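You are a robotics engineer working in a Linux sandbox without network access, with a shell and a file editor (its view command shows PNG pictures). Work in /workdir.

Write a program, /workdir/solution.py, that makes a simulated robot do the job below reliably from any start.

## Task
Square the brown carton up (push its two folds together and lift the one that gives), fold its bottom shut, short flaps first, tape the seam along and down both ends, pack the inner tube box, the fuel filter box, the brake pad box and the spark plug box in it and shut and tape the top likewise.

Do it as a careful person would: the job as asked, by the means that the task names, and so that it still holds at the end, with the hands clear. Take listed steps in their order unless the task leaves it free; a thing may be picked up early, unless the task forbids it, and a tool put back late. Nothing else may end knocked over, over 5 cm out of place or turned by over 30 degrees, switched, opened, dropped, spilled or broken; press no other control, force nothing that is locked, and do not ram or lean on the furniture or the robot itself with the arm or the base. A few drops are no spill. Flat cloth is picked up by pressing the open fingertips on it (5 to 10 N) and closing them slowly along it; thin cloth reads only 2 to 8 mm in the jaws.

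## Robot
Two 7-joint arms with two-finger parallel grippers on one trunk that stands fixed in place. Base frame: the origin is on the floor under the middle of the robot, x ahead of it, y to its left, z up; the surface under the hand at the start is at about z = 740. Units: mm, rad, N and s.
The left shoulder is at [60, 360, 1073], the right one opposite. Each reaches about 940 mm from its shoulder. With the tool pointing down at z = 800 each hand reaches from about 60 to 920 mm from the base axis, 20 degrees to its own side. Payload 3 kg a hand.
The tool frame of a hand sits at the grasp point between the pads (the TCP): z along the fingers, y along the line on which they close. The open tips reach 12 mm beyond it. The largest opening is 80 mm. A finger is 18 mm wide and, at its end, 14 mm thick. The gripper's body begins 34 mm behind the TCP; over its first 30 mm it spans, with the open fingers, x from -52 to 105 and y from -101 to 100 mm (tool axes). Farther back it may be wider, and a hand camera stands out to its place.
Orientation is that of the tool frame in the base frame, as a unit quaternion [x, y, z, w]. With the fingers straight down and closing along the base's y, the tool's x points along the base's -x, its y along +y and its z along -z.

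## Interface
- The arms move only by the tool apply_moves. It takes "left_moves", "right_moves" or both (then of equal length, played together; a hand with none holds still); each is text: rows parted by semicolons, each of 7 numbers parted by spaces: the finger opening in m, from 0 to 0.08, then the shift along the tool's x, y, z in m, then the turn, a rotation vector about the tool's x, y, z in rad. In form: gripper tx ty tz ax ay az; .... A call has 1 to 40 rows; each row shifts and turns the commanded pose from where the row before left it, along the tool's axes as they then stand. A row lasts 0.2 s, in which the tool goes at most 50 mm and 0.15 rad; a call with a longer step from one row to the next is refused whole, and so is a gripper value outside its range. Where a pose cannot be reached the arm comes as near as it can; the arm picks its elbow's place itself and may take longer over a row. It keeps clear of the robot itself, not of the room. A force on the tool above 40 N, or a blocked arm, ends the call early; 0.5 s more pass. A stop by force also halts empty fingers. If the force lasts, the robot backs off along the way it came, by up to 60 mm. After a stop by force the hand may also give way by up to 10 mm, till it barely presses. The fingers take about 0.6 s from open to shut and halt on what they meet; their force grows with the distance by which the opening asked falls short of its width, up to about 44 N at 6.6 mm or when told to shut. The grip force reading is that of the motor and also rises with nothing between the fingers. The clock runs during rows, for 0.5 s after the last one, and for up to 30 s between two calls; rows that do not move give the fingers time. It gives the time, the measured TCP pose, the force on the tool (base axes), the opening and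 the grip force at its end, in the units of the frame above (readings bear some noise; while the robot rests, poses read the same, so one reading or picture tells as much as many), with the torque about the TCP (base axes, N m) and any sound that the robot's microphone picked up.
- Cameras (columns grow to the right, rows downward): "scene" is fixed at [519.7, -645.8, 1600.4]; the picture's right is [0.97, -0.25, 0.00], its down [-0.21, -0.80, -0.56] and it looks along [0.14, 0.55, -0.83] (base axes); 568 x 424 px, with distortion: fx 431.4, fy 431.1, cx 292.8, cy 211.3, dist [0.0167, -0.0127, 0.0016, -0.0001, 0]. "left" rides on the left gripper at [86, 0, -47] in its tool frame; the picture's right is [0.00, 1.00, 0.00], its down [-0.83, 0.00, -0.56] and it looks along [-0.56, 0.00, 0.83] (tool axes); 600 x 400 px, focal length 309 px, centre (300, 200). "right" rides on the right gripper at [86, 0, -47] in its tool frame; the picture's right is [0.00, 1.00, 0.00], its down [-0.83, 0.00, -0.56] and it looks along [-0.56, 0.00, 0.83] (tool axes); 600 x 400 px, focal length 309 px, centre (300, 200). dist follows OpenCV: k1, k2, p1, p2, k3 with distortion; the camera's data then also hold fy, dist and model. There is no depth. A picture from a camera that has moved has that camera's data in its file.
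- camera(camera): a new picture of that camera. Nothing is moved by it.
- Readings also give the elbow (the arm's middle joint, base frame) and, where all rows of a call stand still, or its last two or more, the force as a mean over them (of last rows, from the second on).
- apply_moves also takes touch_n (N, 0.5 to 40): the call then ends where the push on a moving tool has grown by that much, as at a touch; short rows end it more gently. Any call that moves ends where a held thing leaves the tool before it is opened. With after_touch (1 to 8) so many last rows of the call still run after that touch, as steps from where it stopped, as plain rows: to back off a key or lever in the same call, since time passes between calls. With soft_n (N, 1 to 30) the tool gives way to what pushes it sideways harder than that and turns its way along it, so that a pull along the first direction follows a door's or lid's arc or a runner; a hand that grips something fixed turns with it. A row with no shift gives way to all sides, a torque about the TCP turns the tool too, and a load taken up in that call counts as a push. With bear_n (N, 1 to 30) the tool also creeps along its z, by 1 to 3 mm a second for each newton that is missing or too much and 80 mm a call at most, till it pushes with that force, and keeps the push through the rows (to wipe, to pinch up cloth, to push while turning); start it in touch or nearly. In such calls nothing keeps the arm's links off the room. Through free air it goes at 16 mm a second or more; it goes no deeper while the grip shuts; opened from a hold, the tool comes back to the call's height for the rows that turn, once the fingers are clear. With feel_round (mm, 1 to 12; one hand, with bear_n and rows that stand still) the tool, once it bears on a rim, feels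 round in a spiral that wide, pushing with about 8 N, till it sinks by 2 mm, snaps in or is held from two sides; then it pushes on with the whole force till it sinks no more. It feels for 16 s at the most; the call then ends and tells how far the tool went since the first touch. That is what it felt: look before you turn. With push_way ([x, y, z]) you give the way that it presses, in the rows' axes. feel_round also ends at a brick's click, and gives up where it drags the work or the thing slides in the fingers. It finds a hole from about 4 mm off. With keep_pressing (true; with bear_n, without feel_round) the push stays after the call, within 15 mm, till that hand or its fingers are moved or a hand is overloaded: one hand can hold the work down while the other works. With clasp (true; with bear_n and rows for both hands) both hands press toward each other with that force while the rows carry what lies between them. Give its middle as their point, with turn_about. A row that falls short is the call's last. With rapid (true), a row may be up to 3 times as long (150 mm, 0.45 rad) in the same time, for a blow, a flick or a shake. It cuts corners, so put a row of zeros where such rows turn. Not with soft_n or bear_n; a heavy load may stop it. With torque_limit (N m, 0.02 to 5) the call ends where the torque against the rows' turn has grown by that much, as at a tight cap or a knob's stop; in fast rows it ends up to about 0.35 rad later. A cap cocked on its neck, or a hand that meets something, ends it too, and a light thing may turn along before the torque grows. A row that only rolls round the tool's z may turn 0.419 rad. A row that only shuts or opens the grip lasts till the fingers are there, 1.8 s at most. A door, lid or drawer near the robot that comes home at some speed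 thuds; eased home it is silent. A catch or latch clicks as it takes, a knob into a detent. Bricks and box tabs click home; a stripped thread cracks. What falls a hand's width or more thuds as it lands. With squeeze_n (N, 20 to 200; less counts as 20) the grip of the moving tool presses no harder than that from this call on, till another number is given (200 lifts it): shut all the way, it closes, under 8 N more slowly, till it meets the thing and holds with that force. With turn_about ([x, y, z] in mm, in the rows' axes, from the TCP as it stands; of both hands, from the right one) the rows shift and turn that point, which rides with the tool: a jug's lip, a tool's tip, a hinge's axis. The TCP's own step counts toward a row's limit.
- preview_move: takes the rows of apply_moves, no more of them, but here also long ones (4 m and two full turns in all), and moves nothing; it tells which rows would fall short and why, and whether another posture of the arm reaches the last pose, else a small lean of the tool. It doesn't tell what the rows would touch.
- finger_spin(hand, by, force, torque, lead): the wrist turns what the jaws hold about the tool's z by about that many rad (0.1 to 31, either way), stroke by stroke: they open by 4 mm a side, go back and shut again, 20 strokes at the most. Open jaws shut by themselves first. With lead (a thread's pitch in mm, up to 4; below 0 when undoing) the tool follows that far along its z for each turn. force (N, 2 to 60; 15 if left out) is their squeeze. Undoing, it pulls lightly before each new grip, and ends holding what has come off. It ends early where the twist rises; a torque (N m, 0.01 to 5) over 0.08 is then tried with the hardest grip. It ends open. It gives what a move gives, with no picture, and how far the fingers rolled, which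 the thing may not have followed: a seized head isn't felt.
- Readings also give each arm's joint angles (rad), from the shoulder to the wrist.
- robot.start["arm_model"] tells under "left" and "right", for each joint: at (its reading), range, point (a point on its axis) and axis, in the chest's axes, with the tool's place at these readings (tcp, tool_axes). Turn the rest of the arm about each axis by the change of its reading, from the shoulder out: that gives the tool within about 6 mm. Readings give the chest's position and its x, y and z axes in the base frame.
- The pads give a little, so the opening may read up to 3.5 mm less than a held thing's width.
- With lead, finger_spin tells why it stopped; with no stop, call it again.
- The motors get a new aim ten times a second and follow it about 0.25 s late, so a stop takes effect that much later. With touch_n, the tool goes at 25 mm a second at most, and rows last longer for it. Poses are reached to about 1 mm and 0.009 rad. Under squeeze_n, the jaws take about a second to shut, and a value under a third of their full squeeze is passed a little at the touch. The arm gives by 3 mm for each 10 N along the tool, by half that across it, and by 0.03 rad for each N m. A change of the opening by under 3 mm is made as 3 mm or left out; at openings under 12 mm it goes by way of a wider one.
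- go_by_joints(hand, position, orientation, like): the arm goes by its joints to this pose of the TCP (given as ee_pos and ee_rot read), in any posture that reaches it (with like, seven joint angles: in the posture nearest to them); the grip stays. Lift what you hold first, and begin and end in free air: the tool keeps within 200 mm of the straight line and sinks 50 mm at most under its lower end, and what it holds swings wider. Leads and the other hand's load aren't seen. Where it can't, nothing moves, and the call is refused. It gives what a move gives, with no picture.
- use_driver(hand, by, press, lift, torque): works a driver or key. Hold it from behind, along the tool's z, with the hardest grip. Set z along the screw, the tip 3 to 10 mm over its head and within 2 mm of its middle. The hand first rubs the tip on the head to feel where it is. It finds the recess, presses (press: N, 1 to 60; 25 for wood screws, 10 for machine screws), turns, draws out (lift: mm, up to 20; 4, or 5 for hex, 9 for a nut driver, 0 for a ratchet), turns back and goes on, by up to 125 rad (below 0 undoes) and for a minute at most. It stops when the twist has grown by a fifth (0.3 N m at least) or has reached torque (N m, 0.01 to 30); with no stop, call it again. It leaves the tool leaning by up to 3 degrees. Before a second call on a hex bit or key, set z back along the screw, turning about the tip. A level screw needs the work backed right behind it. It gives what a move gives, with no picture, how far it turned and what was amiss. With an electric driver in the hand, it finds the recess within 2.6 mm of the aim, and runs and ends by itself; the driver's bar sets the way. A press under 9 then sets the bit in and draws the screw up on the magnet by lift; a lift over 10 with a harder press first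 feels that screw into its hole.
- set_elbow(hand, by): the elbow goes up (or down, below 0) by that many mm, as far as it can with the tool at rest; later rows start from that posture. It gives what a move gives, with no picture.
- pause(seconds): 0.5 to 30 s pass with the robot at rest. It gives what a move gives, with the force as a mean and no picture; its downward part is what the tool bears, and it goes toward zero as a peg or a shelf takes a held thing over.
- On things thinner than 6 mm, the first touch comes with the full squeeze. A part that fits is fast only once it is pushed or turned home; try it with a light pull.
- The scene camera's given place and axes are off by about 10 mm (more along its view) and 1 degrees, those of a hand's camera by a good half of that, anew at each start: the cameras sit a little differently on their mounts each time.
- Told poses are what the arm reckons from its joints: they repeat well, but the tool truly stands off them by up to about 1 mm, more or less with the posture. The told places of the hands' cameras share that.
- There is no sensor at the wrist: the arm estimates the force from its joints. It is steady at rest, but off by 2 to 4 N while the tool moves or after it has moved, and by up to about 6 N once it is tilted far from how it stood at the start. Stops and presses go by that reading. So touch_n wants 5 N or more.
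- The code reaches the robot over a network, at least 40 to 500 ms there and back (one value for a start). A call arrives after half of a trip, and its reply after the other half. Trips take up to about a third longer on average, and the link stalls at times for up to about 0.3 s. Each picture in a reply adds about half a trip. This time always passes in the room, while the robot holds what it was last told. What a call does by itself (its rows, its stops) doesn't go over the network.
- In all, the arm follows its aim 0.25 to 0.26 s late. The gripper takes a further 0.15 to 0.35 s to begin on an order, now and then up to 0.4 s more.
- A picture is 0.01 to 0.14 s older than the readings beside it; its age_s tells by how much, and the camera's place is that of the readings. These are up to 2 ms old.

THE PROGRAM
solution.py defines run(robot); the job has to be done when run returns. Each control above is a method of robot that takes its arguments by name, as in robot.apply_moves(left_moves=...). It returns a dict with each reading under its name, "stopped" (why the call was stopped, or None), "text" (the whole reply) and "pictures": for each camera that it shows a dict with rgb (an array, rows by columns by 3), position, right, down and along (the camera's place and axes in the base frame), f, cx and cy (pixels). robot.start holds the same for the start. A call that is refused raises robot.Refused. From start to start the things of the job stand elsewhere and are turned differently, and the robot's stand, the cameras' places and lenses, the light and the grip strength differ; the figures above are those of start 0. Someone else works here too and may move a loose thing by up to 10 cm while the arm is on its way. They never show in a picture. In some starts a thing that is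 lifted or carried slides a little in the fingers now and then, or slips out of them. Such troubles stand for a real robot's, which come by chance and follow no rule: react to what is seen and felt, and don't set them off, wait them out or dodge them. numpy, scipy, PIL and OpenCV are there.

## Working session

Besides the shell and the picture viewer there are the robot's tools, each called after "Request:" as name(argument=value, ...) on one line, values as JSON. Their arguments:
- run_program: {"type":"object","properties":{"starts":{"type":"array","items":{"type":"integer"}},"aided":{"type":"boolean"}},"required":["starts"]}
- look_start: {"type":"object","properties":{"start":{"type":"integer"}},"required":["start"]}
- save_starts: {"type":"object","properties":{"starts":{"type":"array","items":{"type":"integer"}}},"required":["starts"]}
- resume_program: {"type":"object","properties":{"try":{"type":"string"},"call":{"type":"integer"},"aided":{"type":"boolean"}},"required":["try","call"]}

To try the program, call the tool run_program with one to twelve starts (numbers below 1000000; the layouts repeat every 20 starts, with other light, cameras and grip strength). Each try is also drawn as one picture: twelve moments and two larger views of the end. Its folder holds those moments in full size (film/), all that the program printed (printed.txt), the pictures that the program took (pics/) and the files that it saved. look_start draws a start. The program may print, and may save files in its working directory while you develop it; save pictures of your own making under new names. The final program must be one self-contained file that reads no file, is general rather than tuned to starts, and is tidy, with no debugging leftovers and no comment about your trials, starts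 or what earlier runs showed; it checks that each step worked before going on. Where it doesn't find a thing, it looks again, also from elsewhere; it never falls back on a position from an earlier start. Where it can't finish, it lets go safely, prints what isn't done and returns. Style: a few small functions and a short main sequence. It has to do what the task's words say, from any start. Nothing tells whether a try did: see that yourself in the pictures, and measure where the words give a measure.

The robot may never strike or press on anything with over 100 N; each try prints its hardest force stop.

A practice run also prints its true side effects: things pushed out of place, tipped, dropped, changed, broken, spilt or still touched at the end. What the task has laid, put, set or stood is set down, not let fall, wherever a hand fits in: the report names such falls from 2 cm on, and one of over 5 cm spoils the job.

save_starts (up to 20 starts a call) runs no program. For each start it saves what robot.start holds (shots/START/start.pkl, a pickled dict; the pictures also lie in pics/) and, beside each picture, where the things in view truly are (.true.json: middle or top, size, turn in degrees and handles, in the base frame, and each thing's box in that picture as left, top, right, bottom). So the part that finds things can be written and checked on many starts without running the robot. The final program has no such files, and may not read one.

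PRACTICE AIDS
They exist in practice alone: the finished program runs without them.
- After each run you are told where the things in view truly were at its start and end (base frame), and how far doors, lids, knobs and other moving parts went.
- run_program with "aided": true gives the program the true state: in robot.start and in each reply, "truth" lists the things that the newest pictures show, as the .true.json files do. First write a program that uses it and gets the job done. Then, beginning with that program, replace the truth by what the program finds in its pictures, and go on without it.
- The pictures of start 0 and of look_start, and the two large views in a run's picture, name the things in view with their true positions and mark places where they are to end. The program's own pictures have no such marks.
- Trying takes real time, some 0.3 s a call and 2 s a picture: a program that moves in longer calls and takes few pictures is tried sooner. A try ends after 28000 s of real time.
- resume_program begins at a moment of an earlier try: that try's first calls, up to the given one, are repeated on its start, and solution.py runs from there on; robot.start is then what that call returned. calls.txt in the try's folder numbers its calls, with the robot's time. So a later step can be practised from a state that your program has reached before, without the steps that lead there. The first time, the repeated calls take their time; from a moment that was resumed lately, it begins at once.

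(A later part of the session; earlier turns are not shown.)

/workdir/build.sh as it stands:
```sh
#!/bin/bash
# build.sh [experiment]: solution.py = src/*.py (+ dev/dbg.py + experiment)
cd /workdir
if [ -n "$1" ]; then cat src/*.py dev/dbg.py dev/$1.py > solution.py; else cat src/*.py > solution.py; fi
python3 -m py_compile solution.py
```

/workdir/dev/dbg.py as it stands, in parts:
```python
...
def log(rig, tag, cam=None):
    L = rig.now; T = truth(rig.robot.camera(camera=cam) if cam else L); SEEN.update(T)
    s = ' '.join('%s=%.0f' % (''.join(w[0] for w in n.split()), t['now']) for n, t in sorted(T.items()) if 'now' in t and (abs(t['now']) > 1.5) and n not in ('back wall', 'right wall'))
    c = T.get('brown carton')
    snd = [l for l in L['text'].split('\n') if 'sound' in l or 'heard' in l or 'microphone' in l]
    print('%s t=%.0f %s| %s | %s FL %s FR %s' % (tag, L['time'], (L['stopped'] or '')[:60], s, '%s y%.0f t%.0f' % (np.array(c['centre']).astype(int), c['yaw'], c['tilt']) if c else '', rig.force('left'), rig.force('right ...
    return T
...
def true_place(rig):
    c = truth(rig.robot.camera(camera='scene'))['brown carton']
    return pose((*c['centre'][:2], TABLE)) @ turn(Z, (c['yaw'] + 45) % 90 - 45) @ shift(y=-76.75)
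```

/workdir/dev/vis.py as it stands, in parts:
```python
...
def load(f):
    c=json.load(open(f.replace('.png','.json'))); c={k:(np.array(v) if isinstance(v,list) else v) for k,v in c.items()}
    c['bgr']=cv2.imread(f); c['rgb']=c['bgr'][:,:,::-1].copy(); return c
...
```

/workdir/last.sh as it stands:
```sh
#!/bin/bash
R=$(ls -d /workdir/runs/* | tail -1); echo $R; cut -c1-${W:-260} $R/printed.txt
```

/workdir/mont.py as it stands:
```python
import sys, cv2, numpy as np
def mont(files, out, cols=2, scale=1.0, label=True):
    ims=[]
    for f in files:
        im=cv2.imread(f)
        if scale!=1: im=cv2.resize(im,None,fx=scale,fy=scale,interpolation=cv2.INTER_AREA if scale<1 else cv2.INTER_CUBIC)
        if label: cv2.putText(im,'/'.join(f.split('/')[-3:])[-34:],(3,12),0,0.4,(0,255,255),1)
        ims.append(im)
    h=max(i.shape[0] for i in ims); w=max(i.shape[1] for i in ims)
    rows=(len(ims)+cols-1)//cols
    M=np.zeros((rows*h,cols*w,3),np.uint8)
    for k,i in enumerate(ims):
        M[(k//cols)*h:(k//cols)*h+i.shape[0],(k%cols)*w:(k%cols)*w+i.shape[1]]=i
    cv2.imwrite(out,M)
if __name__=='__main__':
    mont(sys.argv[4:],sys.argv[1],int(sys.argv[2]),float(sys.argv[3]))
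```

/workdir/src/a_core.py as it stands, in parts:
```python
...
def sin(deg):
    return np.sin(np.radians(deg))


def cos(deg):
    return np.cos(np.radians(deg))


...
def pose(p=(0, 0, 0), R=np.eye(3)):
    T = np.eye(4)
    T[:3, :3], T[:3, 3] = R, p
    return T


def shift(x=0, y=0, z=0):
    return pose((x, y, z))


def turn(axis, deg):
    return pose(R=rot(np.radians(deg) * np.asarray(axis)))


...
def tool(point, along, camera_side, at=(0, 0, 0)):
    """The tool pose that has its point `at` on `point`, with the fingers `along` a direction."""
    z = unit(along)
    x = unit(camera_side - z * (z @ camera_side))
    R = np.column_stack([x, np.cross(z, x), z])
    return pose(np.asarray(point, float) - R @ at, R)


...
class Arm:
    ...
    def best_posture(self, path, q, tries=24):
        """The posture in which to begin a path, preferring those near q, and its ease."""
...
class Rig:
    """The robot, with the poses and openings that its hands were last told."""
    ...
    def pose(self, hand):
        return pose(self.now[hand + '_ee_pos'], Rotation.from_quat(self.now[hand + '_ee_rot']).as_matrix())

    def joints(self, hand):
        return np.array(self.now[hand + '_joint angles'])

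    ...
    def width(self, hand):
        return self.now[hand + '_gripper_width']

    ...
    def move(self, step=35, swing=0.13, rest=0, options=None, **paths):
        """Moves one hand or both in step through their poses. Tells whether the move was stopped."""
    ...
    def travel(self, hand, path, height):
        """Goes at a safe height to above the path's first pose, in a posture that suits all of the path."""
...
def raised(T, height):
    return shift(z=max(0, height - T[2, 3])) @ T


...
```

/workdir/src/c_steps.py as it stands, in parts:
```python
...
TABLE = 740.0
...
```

```bash
cd /workdir; for f in e4 e6 e7 e8 e10 e11; do echo "#### $f"; cat dev/$f.py; done
```

```text
#### e4
def square(rig, edge):
    def flat(press, lift):
        return {h: shift(z=lift + {'left': 1, 'right': 3}[h] + 0) @ T for h, T in fold_poses(edge, 0, 0, {'left': 0, 'right': 0}, press).items()}
    def arc(a):
        lean = np.clip((a - 30) * 0.4, 0, 32)
        return fold_poses(edge, a / 2, a / 2, {'left': lean, 'right': lean}, max(0, 14 - a / 2.5))
    rig.jaw.update(left=40, right=40)
    for h in HANDS: rig.travel(h, [flat(-8, 0)[h], arc(60)[h], arc(135)[h]], TABLE + 200)
    rig.move(**together([flat(-8, 20), flat(-8, 0)])); log(rig, 'down')
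    rig.move(step=4, **together([flat(*p) for p in ((6, 0), (6, 0), (6, 6), (6, 6), (13, 6), (15, 8))])); log(rig, 'push')
    rig.move(step=8, **together([arc(a) for a in (12, 20, 30, 45, 60, 75, 90, 105, 120, 128, 133)])); log(rig, 'open')
    rig.move(step=8, **together([fold_poses(edge, le, ri, {'left': ll, 'right': lr}) for le, ri, ll, lr in ((60, 55, 32, 32), (62, 36, 32, 28), (65, 24, 32, 20), (68, 16, 32, 20))]))
    rig.move(step=5, right=shift(y=-48, z=24) @ rig.aim['right']); log(rig, 'right off')
    rig.move(step=5, left=shift(y=36, z=18) @ rig.aim['left']); log(rig, 'free', 'scene')

def run(robot):
    rig = Rig(robot)
    c = truth(robot.start)['brown carton']
    edge = pose((*c['centre'][:2], TABLE)) @ turn(Z, c['yaw'] + 90) @ shift(y=-105)
    square(rig, edge)
    base = edge @ shift(y=-76)
    def K(a, lift, dy=0): return base @ shift(y=dy, z=108.5 * cos(a) + 130.5 * sin(a) + lift) @ turn(Y, a)
    def H(K, sq): return clasp_poses(K, (0, 38), sq)
    rig.jaw.update(left=44, right=44)
    way = [K(0, 0), K(0, 12)] + [K(a, 12, a) for a in range(10, 91, 10)] + [K(90, 2, 90)]
    for h in HANDS:
        rig.move(**{h: raised(shift(y=SIDE[h] * 60) @ rig.aim[h], TABLE + 280)})
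        rig.travel(h, [H(way[0], -75)[h]] + [H(k, 4)[h] for k in way], TABLE + 280)
    rig.move(**H(way[0], -75)); log(rig, 'beside')
    rig.move(step=10, **H(way[0], -3)); log(rig, 'near')
    rig.move(step=3, **H(way[0], 4)); log(rig, 'squeeze')
    for k in way[1:]:
        rig.move(step=15, swing=0.08, **H(k, 4)); log(rig, 'turn')
    for sq in (0, -4, -10, -20, -50):
        rig.move(step=4, **H(K(90, 0, 90), sq)); log(rig, 'off %d' % sq)
    for h in HANDS: rig.move(**{h: raised(shift(y=SIDE[h] * 60) @ rig.aim[h], TABLE + 380)})
    log(rig, 'free', 'scene')
    print(rig.joints('left'), rig.joints('right'))
#### e6
def run(robot):
    rig = Rig(robot)
    F = pose((578, -247.5, 927)) @ turn(Z, 2)
    def S(angle, r, lean=15, up=0):
        return {h: F @ shift(z=up) @ flap_pose(np.array([-s * 105, 0, -3.5]), -s * X, s * (Y * cos(15) - X * sin(15)), angle, r, lean) for h, s in SIDE.items()}
    rig.jaw.update(left=80, right=80)
    rig.move(**S(55, 48))
    for a, r, lean in ((155, 36, 6), (165, 35, 3), (175, 34, 0), (185, 34, 0), (195, 34, 0)):
        rig.move(step=10, **together([S(60, 46), S(90, 40), S(125, 38, 12), S(145, 37, 8), S(a, r, lean)])); log(rig, 'fold %d' % a)
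        big = max(abs(rig.force(h)).max() for h in HANDS) > 20
        rig.move(step=10, **together([S(145, 37, 8), S(125, 38, 12), S(90, 40), S(55, 48)])); log(rig, 'back')
        if big: break
    rig.move(**S(40, 48, up=90)); log(rig, 'up', 'scene')
#### e7
GRIP = shift(-42, -17, -2) @ tool((0, 0, 0), -Z, -X)
HELD = shift(-42, -17, -2) @ turn(Y, -18.5) @ tool((0, 0, 0), -Z, -X)
def gun_pose(F, x, z, psi):
    return F @ shift(x, 0, z) @ turn(Y, -psi) @ pose(R=np.column_stack([-Z, X, -Y])) @ shift(-141.5, 50.5, 0) @ HELD
def run(robot):
    rig = Rig(robot)
    F = pose((582, -248, 927)) @ turn(Z, 2)
    def S(angle, r, lean=35, up=0):
        return {h: F @ shift(z=up) @ flap_pose(np.array([0, s * 75, 0]), s * Y, -X, angle, r, lean) for h, s in SIDE.items()}
    A = ((-15, 60, 10), (0, 60, 10), (20, 56, 15), (40, 52, 20), (60, 48, 30), (75, 44, 35), (90, 42, 35), (96, 42, 35), (104, 42, 35))
    arc = [S(*a) for a in A]
    rig.jaw.update(left=80, right=80)
    rig.move(**{h: shift(z=90) @ rig.aim[h] for h in HANDS})
    rig.move(left=shift(y=160, z=20) @ rig.aim['left'], right=shift(y=-160, z=20) @ rig.aim['right'])
    for h in HANDS: rig.travel(h, [S(*A[0], up=50)[h]] + [a[h] for a in arc], TABLE + 320)
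    rig.move(**arc[0]); log(rig, 'beside', 'scene')
    for a, p in zip(A[1:], arc[1:]):
        if rig.move(step=10, **p): break
        log(rig, 'fold %d' % a[0])
        if max(abs(rig.force(h)).max() for h in HANDS) > 22: break
    rig.move(step=15, **together([S(75, 44, 35), S(40, 52, 25), S(25, 56, 20), S(25, 56, 20, 50)])); log(rig, 'released')
    gun = pose((673, -565, 769)) @ turn(Z, 20)
    rig.jaw['right'] = 60
    rig.travel('right', [shift(z=60) @ gun @ GRIP, gun @ GRIP], TABLE + 300)
    rig.move(right=shift(z=40) @ gun @ GRIP); rig.move(step=15, right=gun @ GRIP)
    rig.grip(right=0); print(rig.width('right'), rig.now['right_grasp_force'])
    rig.move(step=15, right=shift(z=80) @ gun @ GRIP); log(rig, 'lifted')
    def hold(z, lean=25): return F @ shift(-80, 0, 3.5 + z) @ turn(Y, -lean) @ tool((0, 0, 0), -Z, -X, at=(9, 0, 12))
    rig.travel('left', [hold(70), hold(0)], TABLE + 300)
    for z in (45, 20, 5, 0, -3):
        rig.move(step=12, left=hold(z)); log(rig, 'hold %d' % z)
    way = [gun_pose(F, 150, -45, 5), gun_pose(F, 120, 15, 10), gun_pose(F, -120, 15, 25), gun_pose(F, -120, -50, 48), gun_pose(F, -125, -50, 28)]
    rig.move(right=raised(rig.aim['right'], TABLE + 330))
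    rig.travel('right', [shift(y=-100) @ way[0]] + way, TABLE + 330)
    rig.move(right=[shift(y=-100) @ way[0], way[0]]); T = log(rig, 'gun at start', 'scene'); print(T.get('blue tape gun'), (way[0] @ inv(HELD))[:3])
    robot.camera(camera='left')
#### e8
HELD = shift(-42, -17, -2) @ tool((0, 0, 0), -Z, -X)
def gun_pose(F, x, z, psi):
    return F @ shift(x, 0, z) @ turn(Y, -psi) @ pose(R=np.column_stack([-Z, X, -Y])) @ shift(-141.5, 48, 0) @ HELD
def run(robot):
    rig = Rig(robot); rig.jaw.update(right=0, left=80)
    F = pose((581, -248.5, 927)) @ turn(Z, 2)
    def side(z, x=20): return F @ shift(z=z) @ flap_pose(np.array([x, 75, 0]), Y, -X, 90, 17, 42)
    rig.aim = {'left': side(-6), 'right': gun_pose(F, -92.5, 11, 2)}
    def G(x, z, psi, tag='', step=8, cam=None):
        rig.move(step=step, right=gun_pose(F, x, z, psi)); T = truth(rig.now); g = T.get('blue tape gun'); s = ''
        if g:
            N = rig.pose('right') @ inv(HELD); h = apply(inv(N), g['handles'][0]) - apply(inv(N), g['centre'])
            tw = np.degrees(np.arctan2(-h[1], -h[0]) - np.arctan2(18.3, 92.9))
            s = 'twist %.1f roller %s' % (tw, apply(inv(F) @ N @ shift(-42, -17) @ turn(Z, tw) @ shift(42, 17), (141.5, -48, 0)))
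        print(tag, '%d %d %d' % (x, z, psi), s, rig.force('right'), rig.now['right_ft_torque'][1], [l for l in rig.now['text'].split('\n') if 'heard' in l], T['brown carton']['centre'][:2])
        if cam: robot.camera(camera='left')
    rig.move(step=5, left=side(-9))
    G(-102, 14, 2, 'end'); G(-102, 16, 25, 'lean'); G(-104, 15, 52, 'lean')
    for x, z in ((-115, 13), (-123, 7), (-128, 0), (-128, -14), (-123, -16), (-120, -18), (-119, -25), (-119, -35), (-119, -45), (-119, -55)): G(x, z, 52, 'round')
    for psi in (46, 40, 34, 28, 22, 16): G(-119, -55, psi, 'cut')
    for x in (-125, -135, -145, -160, -190): G(x, -55, 20, 'away')
    G(-190, 30, 30, 'up')
    rig.move(left=shift(y=60, z=90) @ rig.aim['left'])
    rig.move(right=shift(y=-250, z=30) @ rig.aim['right'])
    peek(rig, 'left', apply(F, (190, 120, 70)), apply(F, (108, 0, -30)), TABLE + 300)
    peek(rig, 'left', apply(F, (-220, 100, 40)), apply(F, (-108, 0, -30)), TABLE + 300)
    peek(rig, 'left', (740, -200, 1080), (965, -202, 873), TABLE + 340)
#### e10
HELD = shift(-42, -17, -2) @ tool((0, 0, 0), -Z, -X)
def cp(middle, spot, squeeze, lean, rise=14):
    top = X * sin(lean) + Z * cos(lean)
    return {h: middle @ tool((spot[0], s * (SHORT / 2 + CARD - squeeze), spot[1]), -s * Y * cos(rise) - top * sin(rise),
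                             top, at=(9, 0, 12)) for h, s in SIDE.items()}
def flip(rig, here, there, h0, h1, spot, lean):
    def K(a, lift): return between(here, there, a / 90) @ shift(z=h0 * cos(a) + h1 * sin(a) + lift) @ turn(Y, a)
    def H(K, sq): return cp(K, spot, sq, lean)
    way = [K(0, 12)] + [K(a, 12) for a in range(10, 91, 10)] + [K(90, 1)]
    rig.jaw.update(left=44, right=44)
    for h in HANDS: rig.travel(h, [H(K(0, 0), -30)[h]] + [H(k, 4)[h] for k in way], TABLE + 300)
    rig.move(**H(K(0, 0), -30)); log(rig, 'beside')
    rig.move(step=10, **H(K(0, 0), -2)); rig.move(step=3, **H(K(0, 0), 4)); log(rig, 'squeeze')
    rig.move(step=15, swing=0.08, options={'clasp': True, 'bear_n': 14}, **together([H(k, 4) for k in way])); log(rig, 'turned')
    rig.move(step=5, **together([H(K(90, 1), sq) for sq in (-4, -25)])); log(rig, 'off')
    rig.move(**{h: raised(rig.aim[h], TABLE + 300) for h in HANDS}); log(rig, 'up', 'scene')
def run(robot):
    rig = Rig(robot); rig.jaw.update(right=0, left=80)
    gun = pose((673, -565, 769)) @ turn(Z, 20)
    rig.travel('right', [shift(z=100) @ gun @ HELD, gun @ HELD], TABLE + 300)
    rig.move(right=shift(z=20) @ gun @ HELD); rig.move(step=6, right=shift(z=1) @ gun @ HELD); log(rig, 'gun down')
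    rig.grip(right=60); rig.move(right=shift(z=250) @ gun @ HELD)
    W = pose((580, -235, TABLE))
    flip(rig, true_place(rig), W, 130.5, 108.5, (-30, 20), -58)
    flip(rig, true_place(rig), W, 108.5, 59, (-30, 55), -75)
    print(true_place(rig))
#### e11
HELD = shift(-42, -17, -2) @ tool((0, 0, 0), -Z, -X)
def cp(middle, spot, squeeze, lean, rise=14):
    top = X * sin(lean) + Z * cos(lean)
    return {h: middle @ tool((spot[0], s * (SHORT / 2 + CARD - squeeze), spot[1]), -s * Y * cos(rise) - top * sin(rise),
                             top, at=(9, 0, 12)) for h, s in SIDE.items()}
def flip(rig, here, there, h0, h1, spot, lean):
    def K(a, lift): return between(here, there, a / 90) @ shift(z=h0 * cos(a) + h1 * sin(a) + lift) @ turn(Y, a)
    def H(K, sq): return cp(K, spot, sq, lean)
    way = [K(0, 12)] + [K(a, 12) for a in range(10, 91, 10)] + [K(90, 1)]
    rig.jaw.update(left=44, right=44)
    for h in HANDS: rig.travel(h, [H(K(0, 0), -30)[h]] + [H(k, 4)[h] for k in way], TABLE + 300)
    rig.move(**H(K(0, 0), -30)); log(rig, 'beside')
    rig.move(step=10, **H(K(0, 0), -2)); rig.move(step=3, **H(K(0, 0), 4)); log(rig, 'squeeze')
    rig.move(step=15, swing=0.08, options={'clasp': True, 'bear_n': 14}, **together([H(k, 4) for k in way])); log(rig, 'turned')
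    rig.move(step=5, **together([H(K(90, 1), sq) for sq in (-4, -25)])); log(rig, 'off')
    rig.move(**{h: raised(rig.aim[h], TABLE + 300) for h in HANDS}); log(rig, 'up', 'scene')

ITEMS = [((749, 35), 157, (105, 50, 44)), ((789, 131), 7, (75, 42, 40)), ((557, 145), -106, (80, 52, 22)), ((561, 24), 146, (88, 28, 26))]
def spread(rig, C):
    def S(a, r=58, lean=15, up=0):
        return {h: C @ tool((0, s * (75 + r * sin(a)), 112.5 + r * cos(a) + up), -Z * cos(lean) - s * Y * sin(lean), s * Y, at=(9, 0, 12)) for h, s in SIDE.items()}
    rig.jaw.update(left=60, right=60)
    for h in HANDS: rig.travel(h, [S(-8, up=50)[h], S(-8)[h], S(90)[h]], TABLE + 260)
    rig.move(**S(-8)); log(rig, 'in')
    rig.move(step=15, **together([S(a, 58, 15 if a < 30 else 5) for a in list(range(0, 111, 10)) + [90, 70, 50, 35]] + [S(35, up=90)])); log(rig, 'spread', 'scene')
def run(robot):
    rig = Rig(robot)
    flip(rig, true_place(rig), pose((550, -215, TABLE)), 108.5, 59, (-30, 55), -75)
    spread(rig, true_place(rig))
    C = true_place(rig)
    rig.travel('right', [tool((480, -560, TABLE + 300), -Z, -X)], TABLE + 300)
    for k, tilt, inset, x, y in ((0, 30, (10, 8), 25, -15), (1, 0, (30, 0), 12, 35), (2, 0, (25, 2), 15, -15), (3, 0, (30, 2), 15, 35)):
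        xy, yaw, size = ITEMS[k]
        put = C @ tool((x, y, 81), -Z, -X)
        grip = tool((-size[0] / 2 + inset[0], 0, size[2] - inset[1]), X * sin(tilt) - Z * cos(tilt), X)
        ways = [pose((*xy, TABLE)) @ turn(Z, yaw + k) @ grip for k in (0, 180)]
        def path(take): return [take, raised(take, TABLE + 150), raised(shift(y=180) @ put, TABLE + 240), raised(put, TABLE + 240), put]
        es = [rig.arm['left'].best_posture(path(T), rig.joints('left'), 12)[1] for T in ways]; print(es)
        take = ways[np.argmax(es)]
        rig.jaw['left'] = min(80, size[1] + 26)
        try: rig.travel('left', path(take), TABLE + 220)
        except Trouble as e: print(e); continue
        rig.move(left=shift(z=30) @ take); rig.move(step=12, left=take)
        rig.grip(20, left=0); print(rig.width('left'), rig.now['left_grasp_force'])
        rig.move(left=path(take)[1:-1] + [shift(z=60) @ put]); log(rig, 'over')
        for dz in (30, 15, 6, 0):
            rig.move(step=8, left=shift(z=dz) @ put); T = log(rig, 'down %d' % dz)
        print([(n, t['centre']) for n, t in T.items() if 'box' in n], rig.pose('left')[2, 3] - TABLE)
        rig.grip(left=size[1] + 12); T = log(rig, 'open')
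        rig.move(left=raised(put, TABLE + 240)); T = log(rig, 'up', 'left')
        print([(n, t['centre']) for n, t in T.items() if 'box' in n])
        rig.move(left=path(take)[2])
```

```bash
cd /workdir; cat dev/off.py dev/vis.py dev/v2.py; cat shots/0/true.json | head -c 5000; ls shots/0 shots/0/pics
```

```text
import glob, pickle, time
for f in sorted(glob.glob('/workdir/src/*.py')): exec(open(f).read())
np.set_printoptions(precision=2, suppress=True, linewidth=220)
def start(n): return pickle.load(open(f'/workdir/shots/{n}/start.pkl', 'rb'))
S0 = start(0); ARM = {h: Arm(S0, h) for h in HANDS}
Q0 = {h: np.array(S0[h + '_joint angles']) for h in HANDS}
def best(h, path, tries=20):
    arm = ARM[h]; rng = np.random.default_rng(0); found = []; b = (-9, None, None)
    for seed in rng.uniform([-1.2, -0.3, -1.2, 1, -2, 0.2, -3.6], [1.2, 1.2, 1.2, 2.8, 2, 2.5, 2], (tries, 7)):
        q = arm.solve(path[0], seed)
        if q is not None and all(np.abs(q - o).max() > 0.25 for o in found):
            found.append(q); e, q1 = arm.follow(q, path[1:])
            if e > b[0]: b = (e, q, q1)
    return b
import json, cv2, numpy as np
def load(f):
    c=json.load(open(f.replace('.png','.json'))); c={k:(np.array(v) if isinstance(v,list) else v) for k,v in c.items()}
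    c['bgr']=cv2.imread(f); c['rgb']=c['bgr'][:,:,::-1].copy(); return c
def proj(c,P):
    d=np.asarray(P,float)-c['position']; z=d@c['along']; x=d@c['right']/z; y=d@c['down']/z
    if 'dist' in c:
        k1,k2,p1,p2,k3=c['dist']; r2=x*x+y*y; k=1+k1*r2+k2*r2*r2+k3*r2**3
        x,y=x*k+2*p1*x*y+p2*(r2+2*x*x), y*k+p1*(r2+2*y*y)+2*p2*x*y
    return np.stack([c['cx']+c['f']*x,c['cy']+c.get('fy',c['f'])*y],-1)
def ortho(c,o,ex,ey,xr,yr,s=3,grid=10):
    xs=np.arange(xr[0],xr[1],1/s); ys=np.arange(yr[1],yr[0],-1/s)
    P=np.array(o,float)+xs[None,:,None]*np.array(ex,float)+ys[:,None,None]*np.array(ey,float)
    uv=proj(c,P).astype(np.float32)
    im=cv2.remap(c['bgr'],uv[...,0]-0.5,uv[...,1]-0.5,cv2.INTER_CUBIC)
    if grid:
        ov=im.copy()
        for x in range(int(np.ceil(xr[0]/grid)*grid),int(xr[1]),grid):
            u=int((x-xr[0])*s); cv2.line(ov,(u,0),(u,im.shape[0]),(255,255,255) if x%(grid*5) else (0,255,255),1)
        for y in range(int(np.ceil(yr[0]/grid)*grid),int(yr[1]),grid):
            v=int((yr[1]-y)*s); cv2.line(ov,(0,v),(im.shape[1],v),(255,255,255) if y%(grid*5) else (0,255,255),1)
        im=cv2.addWeighted(im,0.75,ov,0.25,0)
        for x in range(int(np.ceil(xr[0]/grid)*grid),int(xr[1]),grid):
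            if x%(grid*5)==0: cv2.putText(im,str(x),(int((x-xr[0])*s),12),0,0.45,(0,255,255),1)
        for y in range(int(np.ceil(yr[0]/grid)*grid),int(yr[1]),grid):
            if y%(grid*5)==0: cv2.putText(im,str(y),(0,int((yr[1]-y)*s)),0,0.45,(0,255,255),1)
    return im
import sys,glob; sys.path.insert(0,'dev')
from vis import *
ims=[]
for n in range(20):
    acc=None
    for cam in ('left','right','scene'):
        c=load(f'shots/{n}/pics/000_{cam}.png')
    c=load(f'shots/{n}/pics/000_scene.png')
    im=ortho(c,(0,0,740),(0,-1,0),(1,0,0),(-450,950),(200,1200),0.28,0)
    th={}
    for f in glob.glob(f'shots/{n}/pics/*.true.json'):
        for t in json.load(open(f))['things']: th[t['name']]=t
    def px(p): return (int((-p[1]+450)*0.28),int((1200-p[0])*0.28))
    def box(cx,cy,l,w,yaw,col):
        a=np.radians(yaw); u=np.array([np.cos(a),np.sin(a)]); v=np.array([-u[1],u[0]])
        P=[np.array([cx,cy])+i*l/2*u+j*w/2*v for i,j in((1,1),(1,-1),(-1,-1),(-1,1))]
        cv2.polylines(im,[np.array([px(p) for p in P])],True,col,1)
    s=''
    for k,t in th.items():
        if k=='brown carton':
            a=np.radians(t['yaw']); c0=np.array(t['centre'][:2])+75*np.array([np.cos(a),np.sin(a)])
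            box(*c0,360,261,t['yaw'],(0,0,255)); s+=' C(%d,%d,%d)'%(*c0,t['yaw']+90)
        elif not k.startswith('brown'):
            box(*t['centre'][:2],*t['size'][:2],t['yaw'],(0,255,255)); s+=' %s(%d,%d,%d)'%(k[:4],*t['centre'][:2],t['yaw'])
    print(n,s)
    cv2.putText(im,str(n),(3,15),0,0.6,(255,255,255),2)
    ims.append(im)
cv2.imwrite('v/a.png',np.vstack([np.hstack(ims[i:i+5]) for i in range(0,20,5)]))
shots/0:
pics
start.pkl

shots/0/pics:
000_left.json
000_left.png
000_left.true.json
000_right.json
000_right.png
000_right.true.json
000_scene.json
000_scene.png
000_scene.true.jsoncat: shots/0/true.json: No such file or directory
```

View /workdir/start0/pics/000_scene.png

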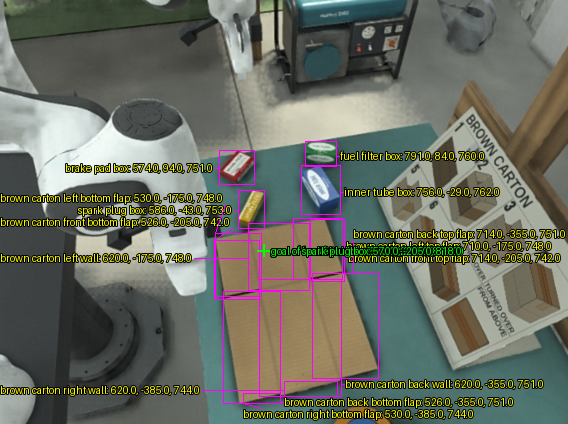

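```bash
cd /workdir; python3 -c "
import json
d=json.load(open('shots/0/pics/000_scene.true.json'))
print(d.keys())
for t in d['things']: print(t)
for k in d:
    if k!='things': print(k,d[k])
"; ls start0 start0/pics; cat runs/050_start12/calls.txt | sed -n 190,215p | cut -c1-160
```

```text
dict_keys(['time_s', 'things'])
{'name': 'brown carton', 'centre': [620.0, -205.0, 742.0], 'size': [210.0, 111.0, 4.0], 'yaw': -90.0, 'tilt': 0, 'foot_top_z': [740.0, 743.0]}
{'name': 'inner tube box', 'centre': [756.0, -29.0, 762.0], 'size': [105.0, 50.0, 44.0], 'yaw': 101.0, 'tilt': 0, 'foot_top_z': [740.0, 784.0], 'box': [301, 165, 340, 214]}
{'name': 'brown carton inside', 'top': [570.0, -205.0, 818.0], 'size': [198.0, 138.0], 'yaw': -90.0}
{'name': 'fuel filter box', 'centre': [791.0, 84.0, 760.0], 'size': [75.0, 42.0, 40.0], 'yaw': -21.0, 'tilt': 0, 'foot_top_z': [740.0, 780.0], 'box': [305, 141, 336, 166]}
{'name': 'brake pad box', 'centre': [574.0, 94.0, 751.0], 'size': [80.0, 52.0, 22.0], 'yaw': 46.0, 'tilt': 0, 'foot_top_z': [740.0, 762.0], 'box': [219, 150, 254, 184]}
{'name': 'spark plug box', 'centre': [586.0, -43.0, 753.0], 'size': [88.0, 28.0, 26.0], 'yaw': 57.0, 'tilt': 0, 'foot_top_z': [740.0, 766.0], 'box': [238, 190, 264, 228]}
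{'name': 'brown carton front bottom flap', 'centre': [526.0, -205.0, 742.0], 'handles': [[496.0, -171.0, 742.0]], 'moves': 'turns', 'axis': [0.0, 1.0, 0.0], 'pivot': [564.0, -205.0, 742.0], 'now': 0.0, 'shut_open': [90.0, 0.0], 'box': [214, 240, 259, 299]}
{'name': 'brown carton left bottom flap', 'centre': [530.0, -175.0, 748.0], 'handles': [[500.0, -199.0, 749.0]], 'moves': 'turns', 'axis': [0.0, -1.0, 0.03], 'pivot': [568.0, -175.0, 748.0], 'now': 0.0, 'shut_open': [90.0, 0.0], 'box': [215, 233, 261, 296]}
{'name': 'brown carton back bottom flap', 'centre': [526.0, -355.0, 751.0], 'handles': [[496.0, -389.0, 751.0]], 'moves': 'turns', 'axis': [0.0, -1.0, 0.0], 'pivot': [564.0, -355.0, 751.0], 'now': 0.0, 'shut_open': [90.0, 0.0], 'box': [223, 291, 280, 403]}
{'name': 'brown carton right bottom flap', 'centre': [530.0, -385.0, 744.0], 'handles': [[500.0, -361.0, 744.0]], 'moves': 'turns', 'axis': [0.0, 1.0, -0.03], 'pivot': [568.0, -385.0, 744.0], 'now': -0.0, 'shut_open': [90.0, 0.0], 'box': [243, 393, 280, 403]}
{'name': 'brown carton left wall', 'centre': [620.0, -175.0, 748.0], 'moves': 'turns', 'axis': [-1.0, 0.0, 0.0], 'pivot': [620.0, -250.0, 749.0], 'now': 2.0, 'shut_open': [90.0, 0.0], 'box': [248, 223, 309, 290]}
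{'name': 'brown carton back wall', 'centre': [620.0, -355.0, 751.0], 'moves': 'turns', 'axis': [-1.0, 0.0, 0.0], 'pivot': [620.0, -460.0, 749.0], 'now': 178.0, 'shut_open': [90.0, 0.0], 'box': [259, 279, 341, 396]}
{'name': 'brown carton right wall', 'centre': [620.0, -385.0, 744.0], 'moves': 'turns', 'axis': [-1.0, 0.0, 0.0], 'pivot': [620.0, -310.0, 743.0], 'now': 2.0, 'shut_open': [90.0, 0.0], 'box': [284, 381, 337, 396]}
{'name': 'brown carton left top flap', 'centre': [710.0, -175.0, 748.0], 'handles': [[740.0, -175.0, 748.0]], 'moves': 'turns', 'axis': [0.0, 1.0, -0.03], 'pivot': [672.0, -175.0, 748.0], 'now': 0.0, 'shut_open': [90.0, 0.0], 'box': [293, 218, 342, 279]}
{'name': 'brown carton front top flap', 'centre': [714.0, -205.0, 742.0], 'handles': [[744.0, -205.0, 742.0]], 'moves': 'turns', 'axis': [0.0, -1.0, 0.0], 'pivot': [676.0, -205.0, 742.0], 'now': 0.0, 'shut_open': [90.0, 0.0], 'box': [310, 219, 344, 281]}
{'name': 'brown carton back top flap', 'centre': [714.0, -355.0, 751.0], 'handles': [[744.0, -355.0, 751.0]], 'moves': 'turns', 'axis': [0.0, 1.0, 0.0], 'pivot': [676.0, -355.0, 751.0], 'now': 0.0, 'shut_open': [90.0, 0.0], 'box': [312, 273, 378, 378]}
time_s 0.0
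start0:
pics

start0/pics:
000_left.json
000_left.png
000_right.json
000_right.png
000_scene.json
000_scene.png
190 314.1 s apply_moves
191 317.4 s go_by_joints
192 318.6 s apply_moves
193 323.0 s go_by_joints
194 324.3 s apply_moves
195 331.3 s apply_moves
196 331.4 s camera
197 331.5 s camera
198 334.7 s apply_moves
199 339.3 s apply_moves
200 341.0 s apply_moves
201 342.3 s apply_moves
202 344.7 s apply_moves
203 349.9 s apply_moves
204 351.3 s apply_moves
205 352.2 s apply_moves
206 353.2 s apply_moves
207 354.0 s apply_moves
208 355.8 s apply_moves
209 358.1 s apply_moves
210 358.2 s camera
211 360.0 s apply_moves
212 364.3 s apply_moves
213 366.7 s apply_moves
214 367.9 s apply_moves
215 370.2 s apply_moves
```

```bash
cd /workdir; cat > dev/e12.py <<'EOF'
ITEMS = [((749, 35), 157, (105, 50, 44)), ((789, 131), 7, (75, 42, 40)), ((557, 145), -106, (80, 52, 22)), ((561, 24), 146, (88, 28, 26))]
def run(robot):
    rig = Rig(robot)
    C = true_place(rig)
    rig.travel('right', [tool((480, -560, TABLE + 300), -Z, -X)], TABLE + 300)
    for k, tilt, inset, x, y in ((0, 24, (14, 7), 27, -22), (1, 35, (9, 5), 15, 26), (2, 0, (25, 2), 20, -20), (3, 0, (30, 2), 18, 28)):
        xy, yaw, size = ITEMS[k]
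        put = C @ tool((x, y, 81), -Z, -X)
        grip = tool((-size[0] / 2 + inset[0], 0, size[2] - inset[1]), X * sin(tilt) - Z * cos(tilt), X)
        ways = [pose((*xy, TABLE)) @ turn(Z, yaw + k) @ grip for k in (0, 180)]
        def path(take): return [take, raised(take, TABLE + 280), raised(put, TABLE + 280), put]
        es = [rig.arm['left'].best_posture([raised(T, TABLE + 280)] + path(T), rig.joints('left'), 16)[1] for T in ways]; print(es)
        take = ways[np.argmax(es)]
        rig.jaw['left'] = min(80, size[1] + 26)
        try: rig.travel('left', path(take), TABLE + 280)
        except Trouble as e: print(e); continue
        rig.move(left=shift(z=30) @ take); rig.move(step=12, left=take)
        rig.grip(20, left=0); print(rig.width('left'), rig.now['left_grasp_force'])
        rig.move(left=path(take)[1:-1] + [shift(z=60) @ put]); log(rig, 'over')
        for dz in (30, 15, 6, 0):
            rig.move(step=8, left=shift(z=dz) @ put); T = log(rig, 'down %d' % dz)
        print([(n, t['centre'], t['tilt']) for n, t in T.items() if 'box' in n], rig.pose('left')[2, 3] - TABLE)
        rig.grip(left=size[1] + 10); T = log(rig, 'open')
        rig.move(left=raised(put, TABLE + 280)); T = log(rig, 'up', 'left')
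        print([(n, t['centre'], t['tilt']) for n, t in T.items() if 'box' in n])
EOF
./build.sh e12
```

```text
(no output)
```

Request:
resume_program(try="050_start12", call=197, aided=true)

```text
start 12: the program ran to its end; ended at 408 s after 39 calls; force stops 0; side effects: pc brake pad box was dropped, not set down; fuel filter box was let fall 2 cm into its place; brake pad box was let fall 6 cm into its place; picture: runs/051_start12/film.png
truly, at the start (base frame, mm): brown carton middle [626.0, -163.0, 742.0], turned -88.0 degrees; inner tube box middle [749.0, 35.0, 762.0], turned 157.0 degrees; brown carton inside top [577.0, -165.0, 818.0], turned -88.0 degrees; fuel filter box middle [789.0, 131.0, 760.0], turned 7.0 degrees; brake pad box middle [557.0, 145.0, 751.0], turned -106.0 degrees; spark plug box middle [561.0, 24.0, 753.0], turned 146.0 degrees; brown carton back bottom flap middle [537.0, -316.0, 751.0], turned to 0.0 degrees (shut 90.0, open 0.0); brown carton right bottom flap middle [542.0, -346.0, 744.0], turned to -0.0 degrees (shut 90.0, open 0.0); brown carton back wall middle [631.0, -313.0, 751.0], turned to 178.0 degrees (shut 90.0, open 0.0); brown carton right wall middle [632.0, -344.0, 744.0], turned to 2.0 degrees (shut 90.0, open 0.0); brown carton front bottom flap middle [532.0, -167.0, 742.0], turned to 0.0 degrees (shut 90.0, open 0.0); brown carton back top flap middle [725.0, -310.0, 751.0], turned to 0.0 degrees (shut 90.0, open 0.0); brown carton right top flap middle [722.0, -340.0, 744.0], turned to -0.0 degrees (shut 90.0, open 0.0); brown carton left bottom flap middle [535.0, -136.0, 748.0], turned to 0.0 degrees (shut 90.0, open 0.0); brown carton left wall middle [625.0, -133.0, 748.0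], turned to 2.0 degrees (shut 90.0, open 0.0); blue tape gun middle [673.0, -565.0, 769.0], turned 20.0 degrees
truly, at the end (base frame, mm): brown carton middle [551.0, -138.0, 797.0], turned -2.0 degrees; inner tube box middle [749.0, 35.0, 762.0], turned 157.0 degrees; brown carton inside top [548.0, -215.0, 748.0], turned -2.0 degrees; fuel filter box middle [566.0, -182.0, 766.0], turned -178.0 degrees; brake pad box middle [555.0, -235.0, 758.0], turned -2.0 degrees; spark plug box middle [551.0, -182.0, 798.0], turned 180.0 degrees; brown carton right top flap middle [657.0, -218.0, 887.0], turned to 0.0 degrees (shut 90.0, open 0.0); brown carton front top flap middle [552.0, -107.0, 875.0], turned to -55.3 degrees (shut 90.0, open 0.0); brown carton left top flap middle [444.0, -212.0, 887.0], turned to 0.1 degrees (shut 90.0, open 0.0); brown carton back top flap middle [550.0, -323.0, 875.0], turned to -55.8 degrees (shut 90.0, open 0.0); brown carton right wall middle [657.0, -218.0, 797.0], turned to 88.2 degrees (shut 90.0, open 0.0); brown carton back wall middle [551.0, -292.0, 797.0], turned to 91.8 degrees (shut 90.0, open 0.0); brown carton left wall middle [444.0, -212.0, 797.0], turned to 88.2 degrees (shut 90.0, open 0.0); brown carton front bottom flap middle [550.0, -176.0, 742.0], turned to 90.2 degrees (shut 90.0, open 0.0); brown carton right bottom flap middle [619.0, -218.0, 746.0], turned to 89.9 degrees (shut 90.0, open 0.0); brown carton back bottom flap middle [552.0, -253.0, 742.0], turned to 90.2 degrees (shut 90.0, open 0.0)
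truly, parts that move: brown carton back bottom flap turns from 90 (shut) to 0 (open) degrees: 0 at the start, 0 to 90.3 on the way, 90.2 at the end; brown carton right bottom flap turns from 90 (shut) to 0 (open) degrees: -0 at the start, -0 to 90 on the way, 89.9 at the end; brown carton back wall turns from 90 (shut) to 0 (open) degrees: 178 at the start, 91.8 to 178 on the way, 91.8 at the end; brown carton right wall turns from 90 (shut) to 0 (open) degrees: 2 at the start, 2 to 88.2 on the way, 88.2 at the end; brown carton front bottom flap turns from 90 (shut) to 0 (open) degrees: 0 at the start, 0 to 90.3 on the way, 90.2 at the end; brown carton back top flap turns from 90 (shut) to 0 (open) degrees: 0 at the start, -86 to 1 on the way, -55.8 at the end; brown carton right top flap turns from 90 (shut) to 0 (open) degrees: -0 at the start, -0 to -0 on the way, 0 at the end; brown carton left bottom flap turns from 90 (shut) to 0 (open) degrees: 0 at the start, 0 to 90 on the way, 89.9 at the end
 fbf=90 ftf=-55 lbf=90 rbf=90 | [ 550 -135  797] y-2 t90 FL [-2.6 -0.8  0.5] FR [-0.1 -1.1  0.8]
down 15 t=380 | bbf=90 btf=-67 fbf=90 ftf=-55 lbf=90 lw=88 rbf=90 | [ 550 -135  797] y-2 t90 FL [ 0.  -2.   1.4] FR [-0.2 -1.   0.9]
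down 6 t=381 | bbf=90 btf=-79 fbf=90 ftf=-55 lbf=90 lw=88 rbf=90 | [ 550 -135  797] y-2 t90 FL [-0.1 -1.2  3.7] FR [-0.2 -1.1  0.7]
down 0 t=382 | bbf=90 btf=-86 fbf=90 ftf=-55 lbf=90 lw=88 rbf=90 | [ 550 -135  797] y-2 t90 FL [ 0.2 -1.9  4.8] FR [-0.2 -1.3  0.9]
[('inner tube box', [749.0, 35.0, 762.0], 0), ('fuel filter box', [566.0, -181.0, 766.0], 4), ('brake pad box', [554.0, -233.0, 813.0], 1), ('spark plug box', [561.0, 24.0, 753.0], 0)] 82.20000000000005
open t=384 | bbf=90 btf=-81 fbf=90 ftf=-55 lbf=90 lw=88 rbf=90 | [ 550 -136  799] y-2 t90 FL [-0.6 -0.1  2.3] FR [-0.4 -1.2  0.9]
up t=386 | bbf=90 btf=-56 fbf=90 ftf=-55 lw=88 rbf=90 | [ 550 -136  797] y-2 t90 FL [-0.4 -1.9  0.3] FR [-1.3 -1.   0.8]
[('inner tube box', [749.0, 35.0, 762.0], 0), ('fuel filter box', [566.0, -181.0, 766.0], 4), ('brake pad box', [554.0, -234.0, 758.0], 0), ('spark plug box', [561.0, 24.0, 753.0], 0)]
[np.float64(0.5250757964433647), -9.0]
      travel left ease 0.37 best 0.53 [-0.1  0.4  0.8  1.9 -0.3  1.1  0.2]
27.3 17.0
over t=400 | bbf=90 btf=-56 fbf=90 ftf=-55 lw=88 rbf=90 | [ 551 -141  797] y-2 t90 FL [ 0.6 -0.6  0.6] FR [-0.7 -0.7  0.9]
down 30 t=401 | bbf=90 fbf=90 ftf=-59 lbf=90 lw=88 rbf=90 | [ 551 -141  797] y-2 t90 FL [-0.8 -2.2  2.1] FR [-0.8 -0.6  0.9]
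down 15 t=402 | bbf=90 fbf=90 ftf=-72 lbf=90 lw=88 rbf=90 | [ 551 -141  797] y-2 t90 FL [-1.4 -0.8  2.9] FR [-0.7 -0.6  0.8]
down 6 t=403 | bbf=90 fbf=90 ftf=-81 lbf=90 lw=88 rbf=90 | [ 551 -141  797] y-2 t90 FL [ 0.7 -1.2  3.4] FR [-0.7 -0.6  0.8]
down 0 t=404 | bbf=90 fbf=90 ftf=-89 lbf=90 lw=88 rbf=90 | [ 551 -141  797] y-2 t90 FL [ 1.2 -0.8  3.1] FR [-0.8 -0.7  0.9]
[('inner tube box', [749.0, 35.0, 762.0], 0), ('fuel filter box', [566.0, -186.0, 766.0], 4), ('brake pad box', [555.0, -238.0, 758.0], 0), ('spark plug box', [553.0, -183.0, 811.0], 0)] 81.5
open t=405 | bbf=90 fbf=90 ftf=-87 lbf=90 lw=88 rbf=90 | [ 551 -139  797] y-2 t89 FL [ 0.5 -2.   3.7] FR [-0.7 -0.5  0.8]
up t=407 | bbf=90 btf=-56 fbf=90 ftf=-55 lw=88 rbf=90 | [ 551 -138  797] y-2 t90 FL [-1.1 -1.4  0.9] FR [-0.9 -1.1  1.2]
[('inner tube box', [749.0, 35.0, 762.0], 0), ('fuel filter box', [566.0, -182.0, 766.0], 4), ('brake pad box', [555.0, -235.0, 758.0], 0), ('spark plug box', [551.0, -182.0, 798.0], 4)]
```

```bash
cd /workdir; ./last.sh | head -30; ls runs/051_start12/pics; python3 mont.py v/a.png 3 1 runs/051_start12/pics/*left.png
```

```text
/workdir/runs/051_start12
      travel right ease 0.61 best -9.00 None
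[-9.0, -9.0]
      travel left ease -9.00 best -9.00 None
the left arm does not reach
[np.float64(0.5476846369229693), -9.0]
      travel left ease 0.54 best -9.00 None
41.2 17.8
over t=352 | bbf=90 btf=-56 fbf=90 ftf=-55 lbf=90 lw=88 rbf=90 | [ 550 -135  797] y-2 t90 FL [-1.8 -0.7  0.2] FR [-0.4 -1.1  0. ]
down 30 t=354 | bbf=90 btf=-56 fbf=90 ftf=-55 lbf=90 lw=88 rbf=90 | [ 550 -135  797] y-2 t90 FL [-2.8 -2.   1.2] FR [-0.5 -1.2  0.1]
down 15 t=355 | bbf=90 btf=-56 fbf=90 ftf=-69 lbf=90 lw=88 rbf=90 | [ 550 -135  797] y-2 t90 FL [-1.1 -0.6  1.2] FR [-0.8 -0.6  0.6]
down 6 t=356 | bbf=90 btf=-56 fbf=90 ftf=-80 lbf=90 lw=88 rbf=90 | [ 550 -135  797] y-2 t90 FL [-1.3  0.3  2.7] FR [-0.7 -0.7  0.6]
down 0 t=357 | bbf=90 btf=-56 fbf=90 ftf=-87 lbf=90 lw=88 rbf=90 | [ 550 -135  797] y-2 t90 FL [-1.8  1.7  3.4] FR [-0.8 -0.5  0.6]
[('inner tube box', [749.0, 35.0, 762.0], 0), ('fuel filter box', [551.0, -184.0, 793.0], 35), ('brake pad box', [557.0, 145.0, 751.0], 0)] 82.29999999999995
open t=358 | bbf=90 btf=-56 fbf=90 ftf=-85 lbf=90 lw=88 rbf=90 | [ 550 -134  797] y-2 t89 FL [-1.2  1.4  2.9] FR [-0.7 -0.6  0.6]
up t=360 | bbf=90 btf=-56 fbf=90 ftf=-55 lw=88 rbf=90 | [ 550 -135  797] y-2 t90 FL [-0.1 -1.2  0.6] FR [ 0.  -0.9  1.8]
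[('inner tube box', [749.0, 35.0, 762.0], 0), ('fuel filter box', [566.0, -181.0, 766.0], 4), ('brake pad box', [557.0, 145.0, 751.0], 0), ('spark plug box', [561.0, 24.0, 753.0], 0)]
[np.float64(0.17187448803397093), np.float64(0.39651189514853197)]
      travel left ease 0.37 best 0.40 [-1.   0.9  1.7  2.1 -0.9  1.3 -0.8]
51.1 21.1
over t=378 | bbf=90 btf=-56 fbf=90 ftf=-55 lw=88 rbf=90 | [ 550 -135  797] y-2 t90 FL [ 0.2 -1.6  0.8] FR [ 0.3 -0.8  1. ]
down 30 t=379 | bbf=90 btf=-56 fbf=90 ftf=-55 lbf=90 rbf=90 | [ 550 -135  797] y-2 t90 FL [-2.6 -0.8  0.5] FR [-0.1 -1.1  0.8]
down 15 t=380 | bbf=90 btf=-67 fbf=90 ftf=-55 lbf=90 lw=88 rbf=90 | [ 550 -135  797] y-2 t90 FL [ 0.  -2.   1.4] FR [-0.2 -1.   0.9]
down 6 t=381 | bbf=90 btf=-79 fbf=90 ftf=-55 lbf=90 lw=88 rbf=90 | [ 550 -135  797] y-2 t90 FL [-0.1 -1.2  3.7] FR [-0.2 -1.1  0.7]
down 0 t=382 | bbf=90 btf=-86 fbf=90 ftf=-55 lbf=90 lw=88 rbf=90 | [ 550 -135  797] y-2 t90 FL [ 0.2 -1.9  4.8] FR [-0.2 -1.3  0.9]
[('inner tube box', [749.0, 35.0, 762.0], 0), ('fuel filter box', [566.0, -181.0, 766.0], 4), ('brake pad box', [554.0, -233.0, 813.0], 1), ('spark plug box', [561.0, 24.0, 753.0], 0)] 82.20000000000005
open t=384 | bbf=90 btf=-81 fbf=90 ftf=-55 lbf=90 lw=88 rbf=90 | [ 550 -136  799] y-2 t90 FL [-0.6 -0.1  2.3] FR [-0.4 -1.2  0.9]
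up t=386 | bbf=90 btf=-56 fbf=90 ftf=-55 lw=88 rbf=90 | [ 550 -136  797] y-2 t90 FL [-0.4 -1.9  0.3] FR [-1.3 -1.   0.8]
[('inner tube box', [749.0, 35.0, 762.0], 0), ('fuel filter box', [566.0, -181.0, 766.0], 4), ('brake pad box', [554.0, -234.0, 758.0], 0), ('spark plug box', [561.0, 24.0, 753.0], 0)]
[np.float64(0.5250757964433647), -9.0]
237_scene.json
237_scene.png
238_scene.json
238_scene.png
252_left.json
252_left.png
265_left.json
265_left.png
279_left.json
279_left.png
```

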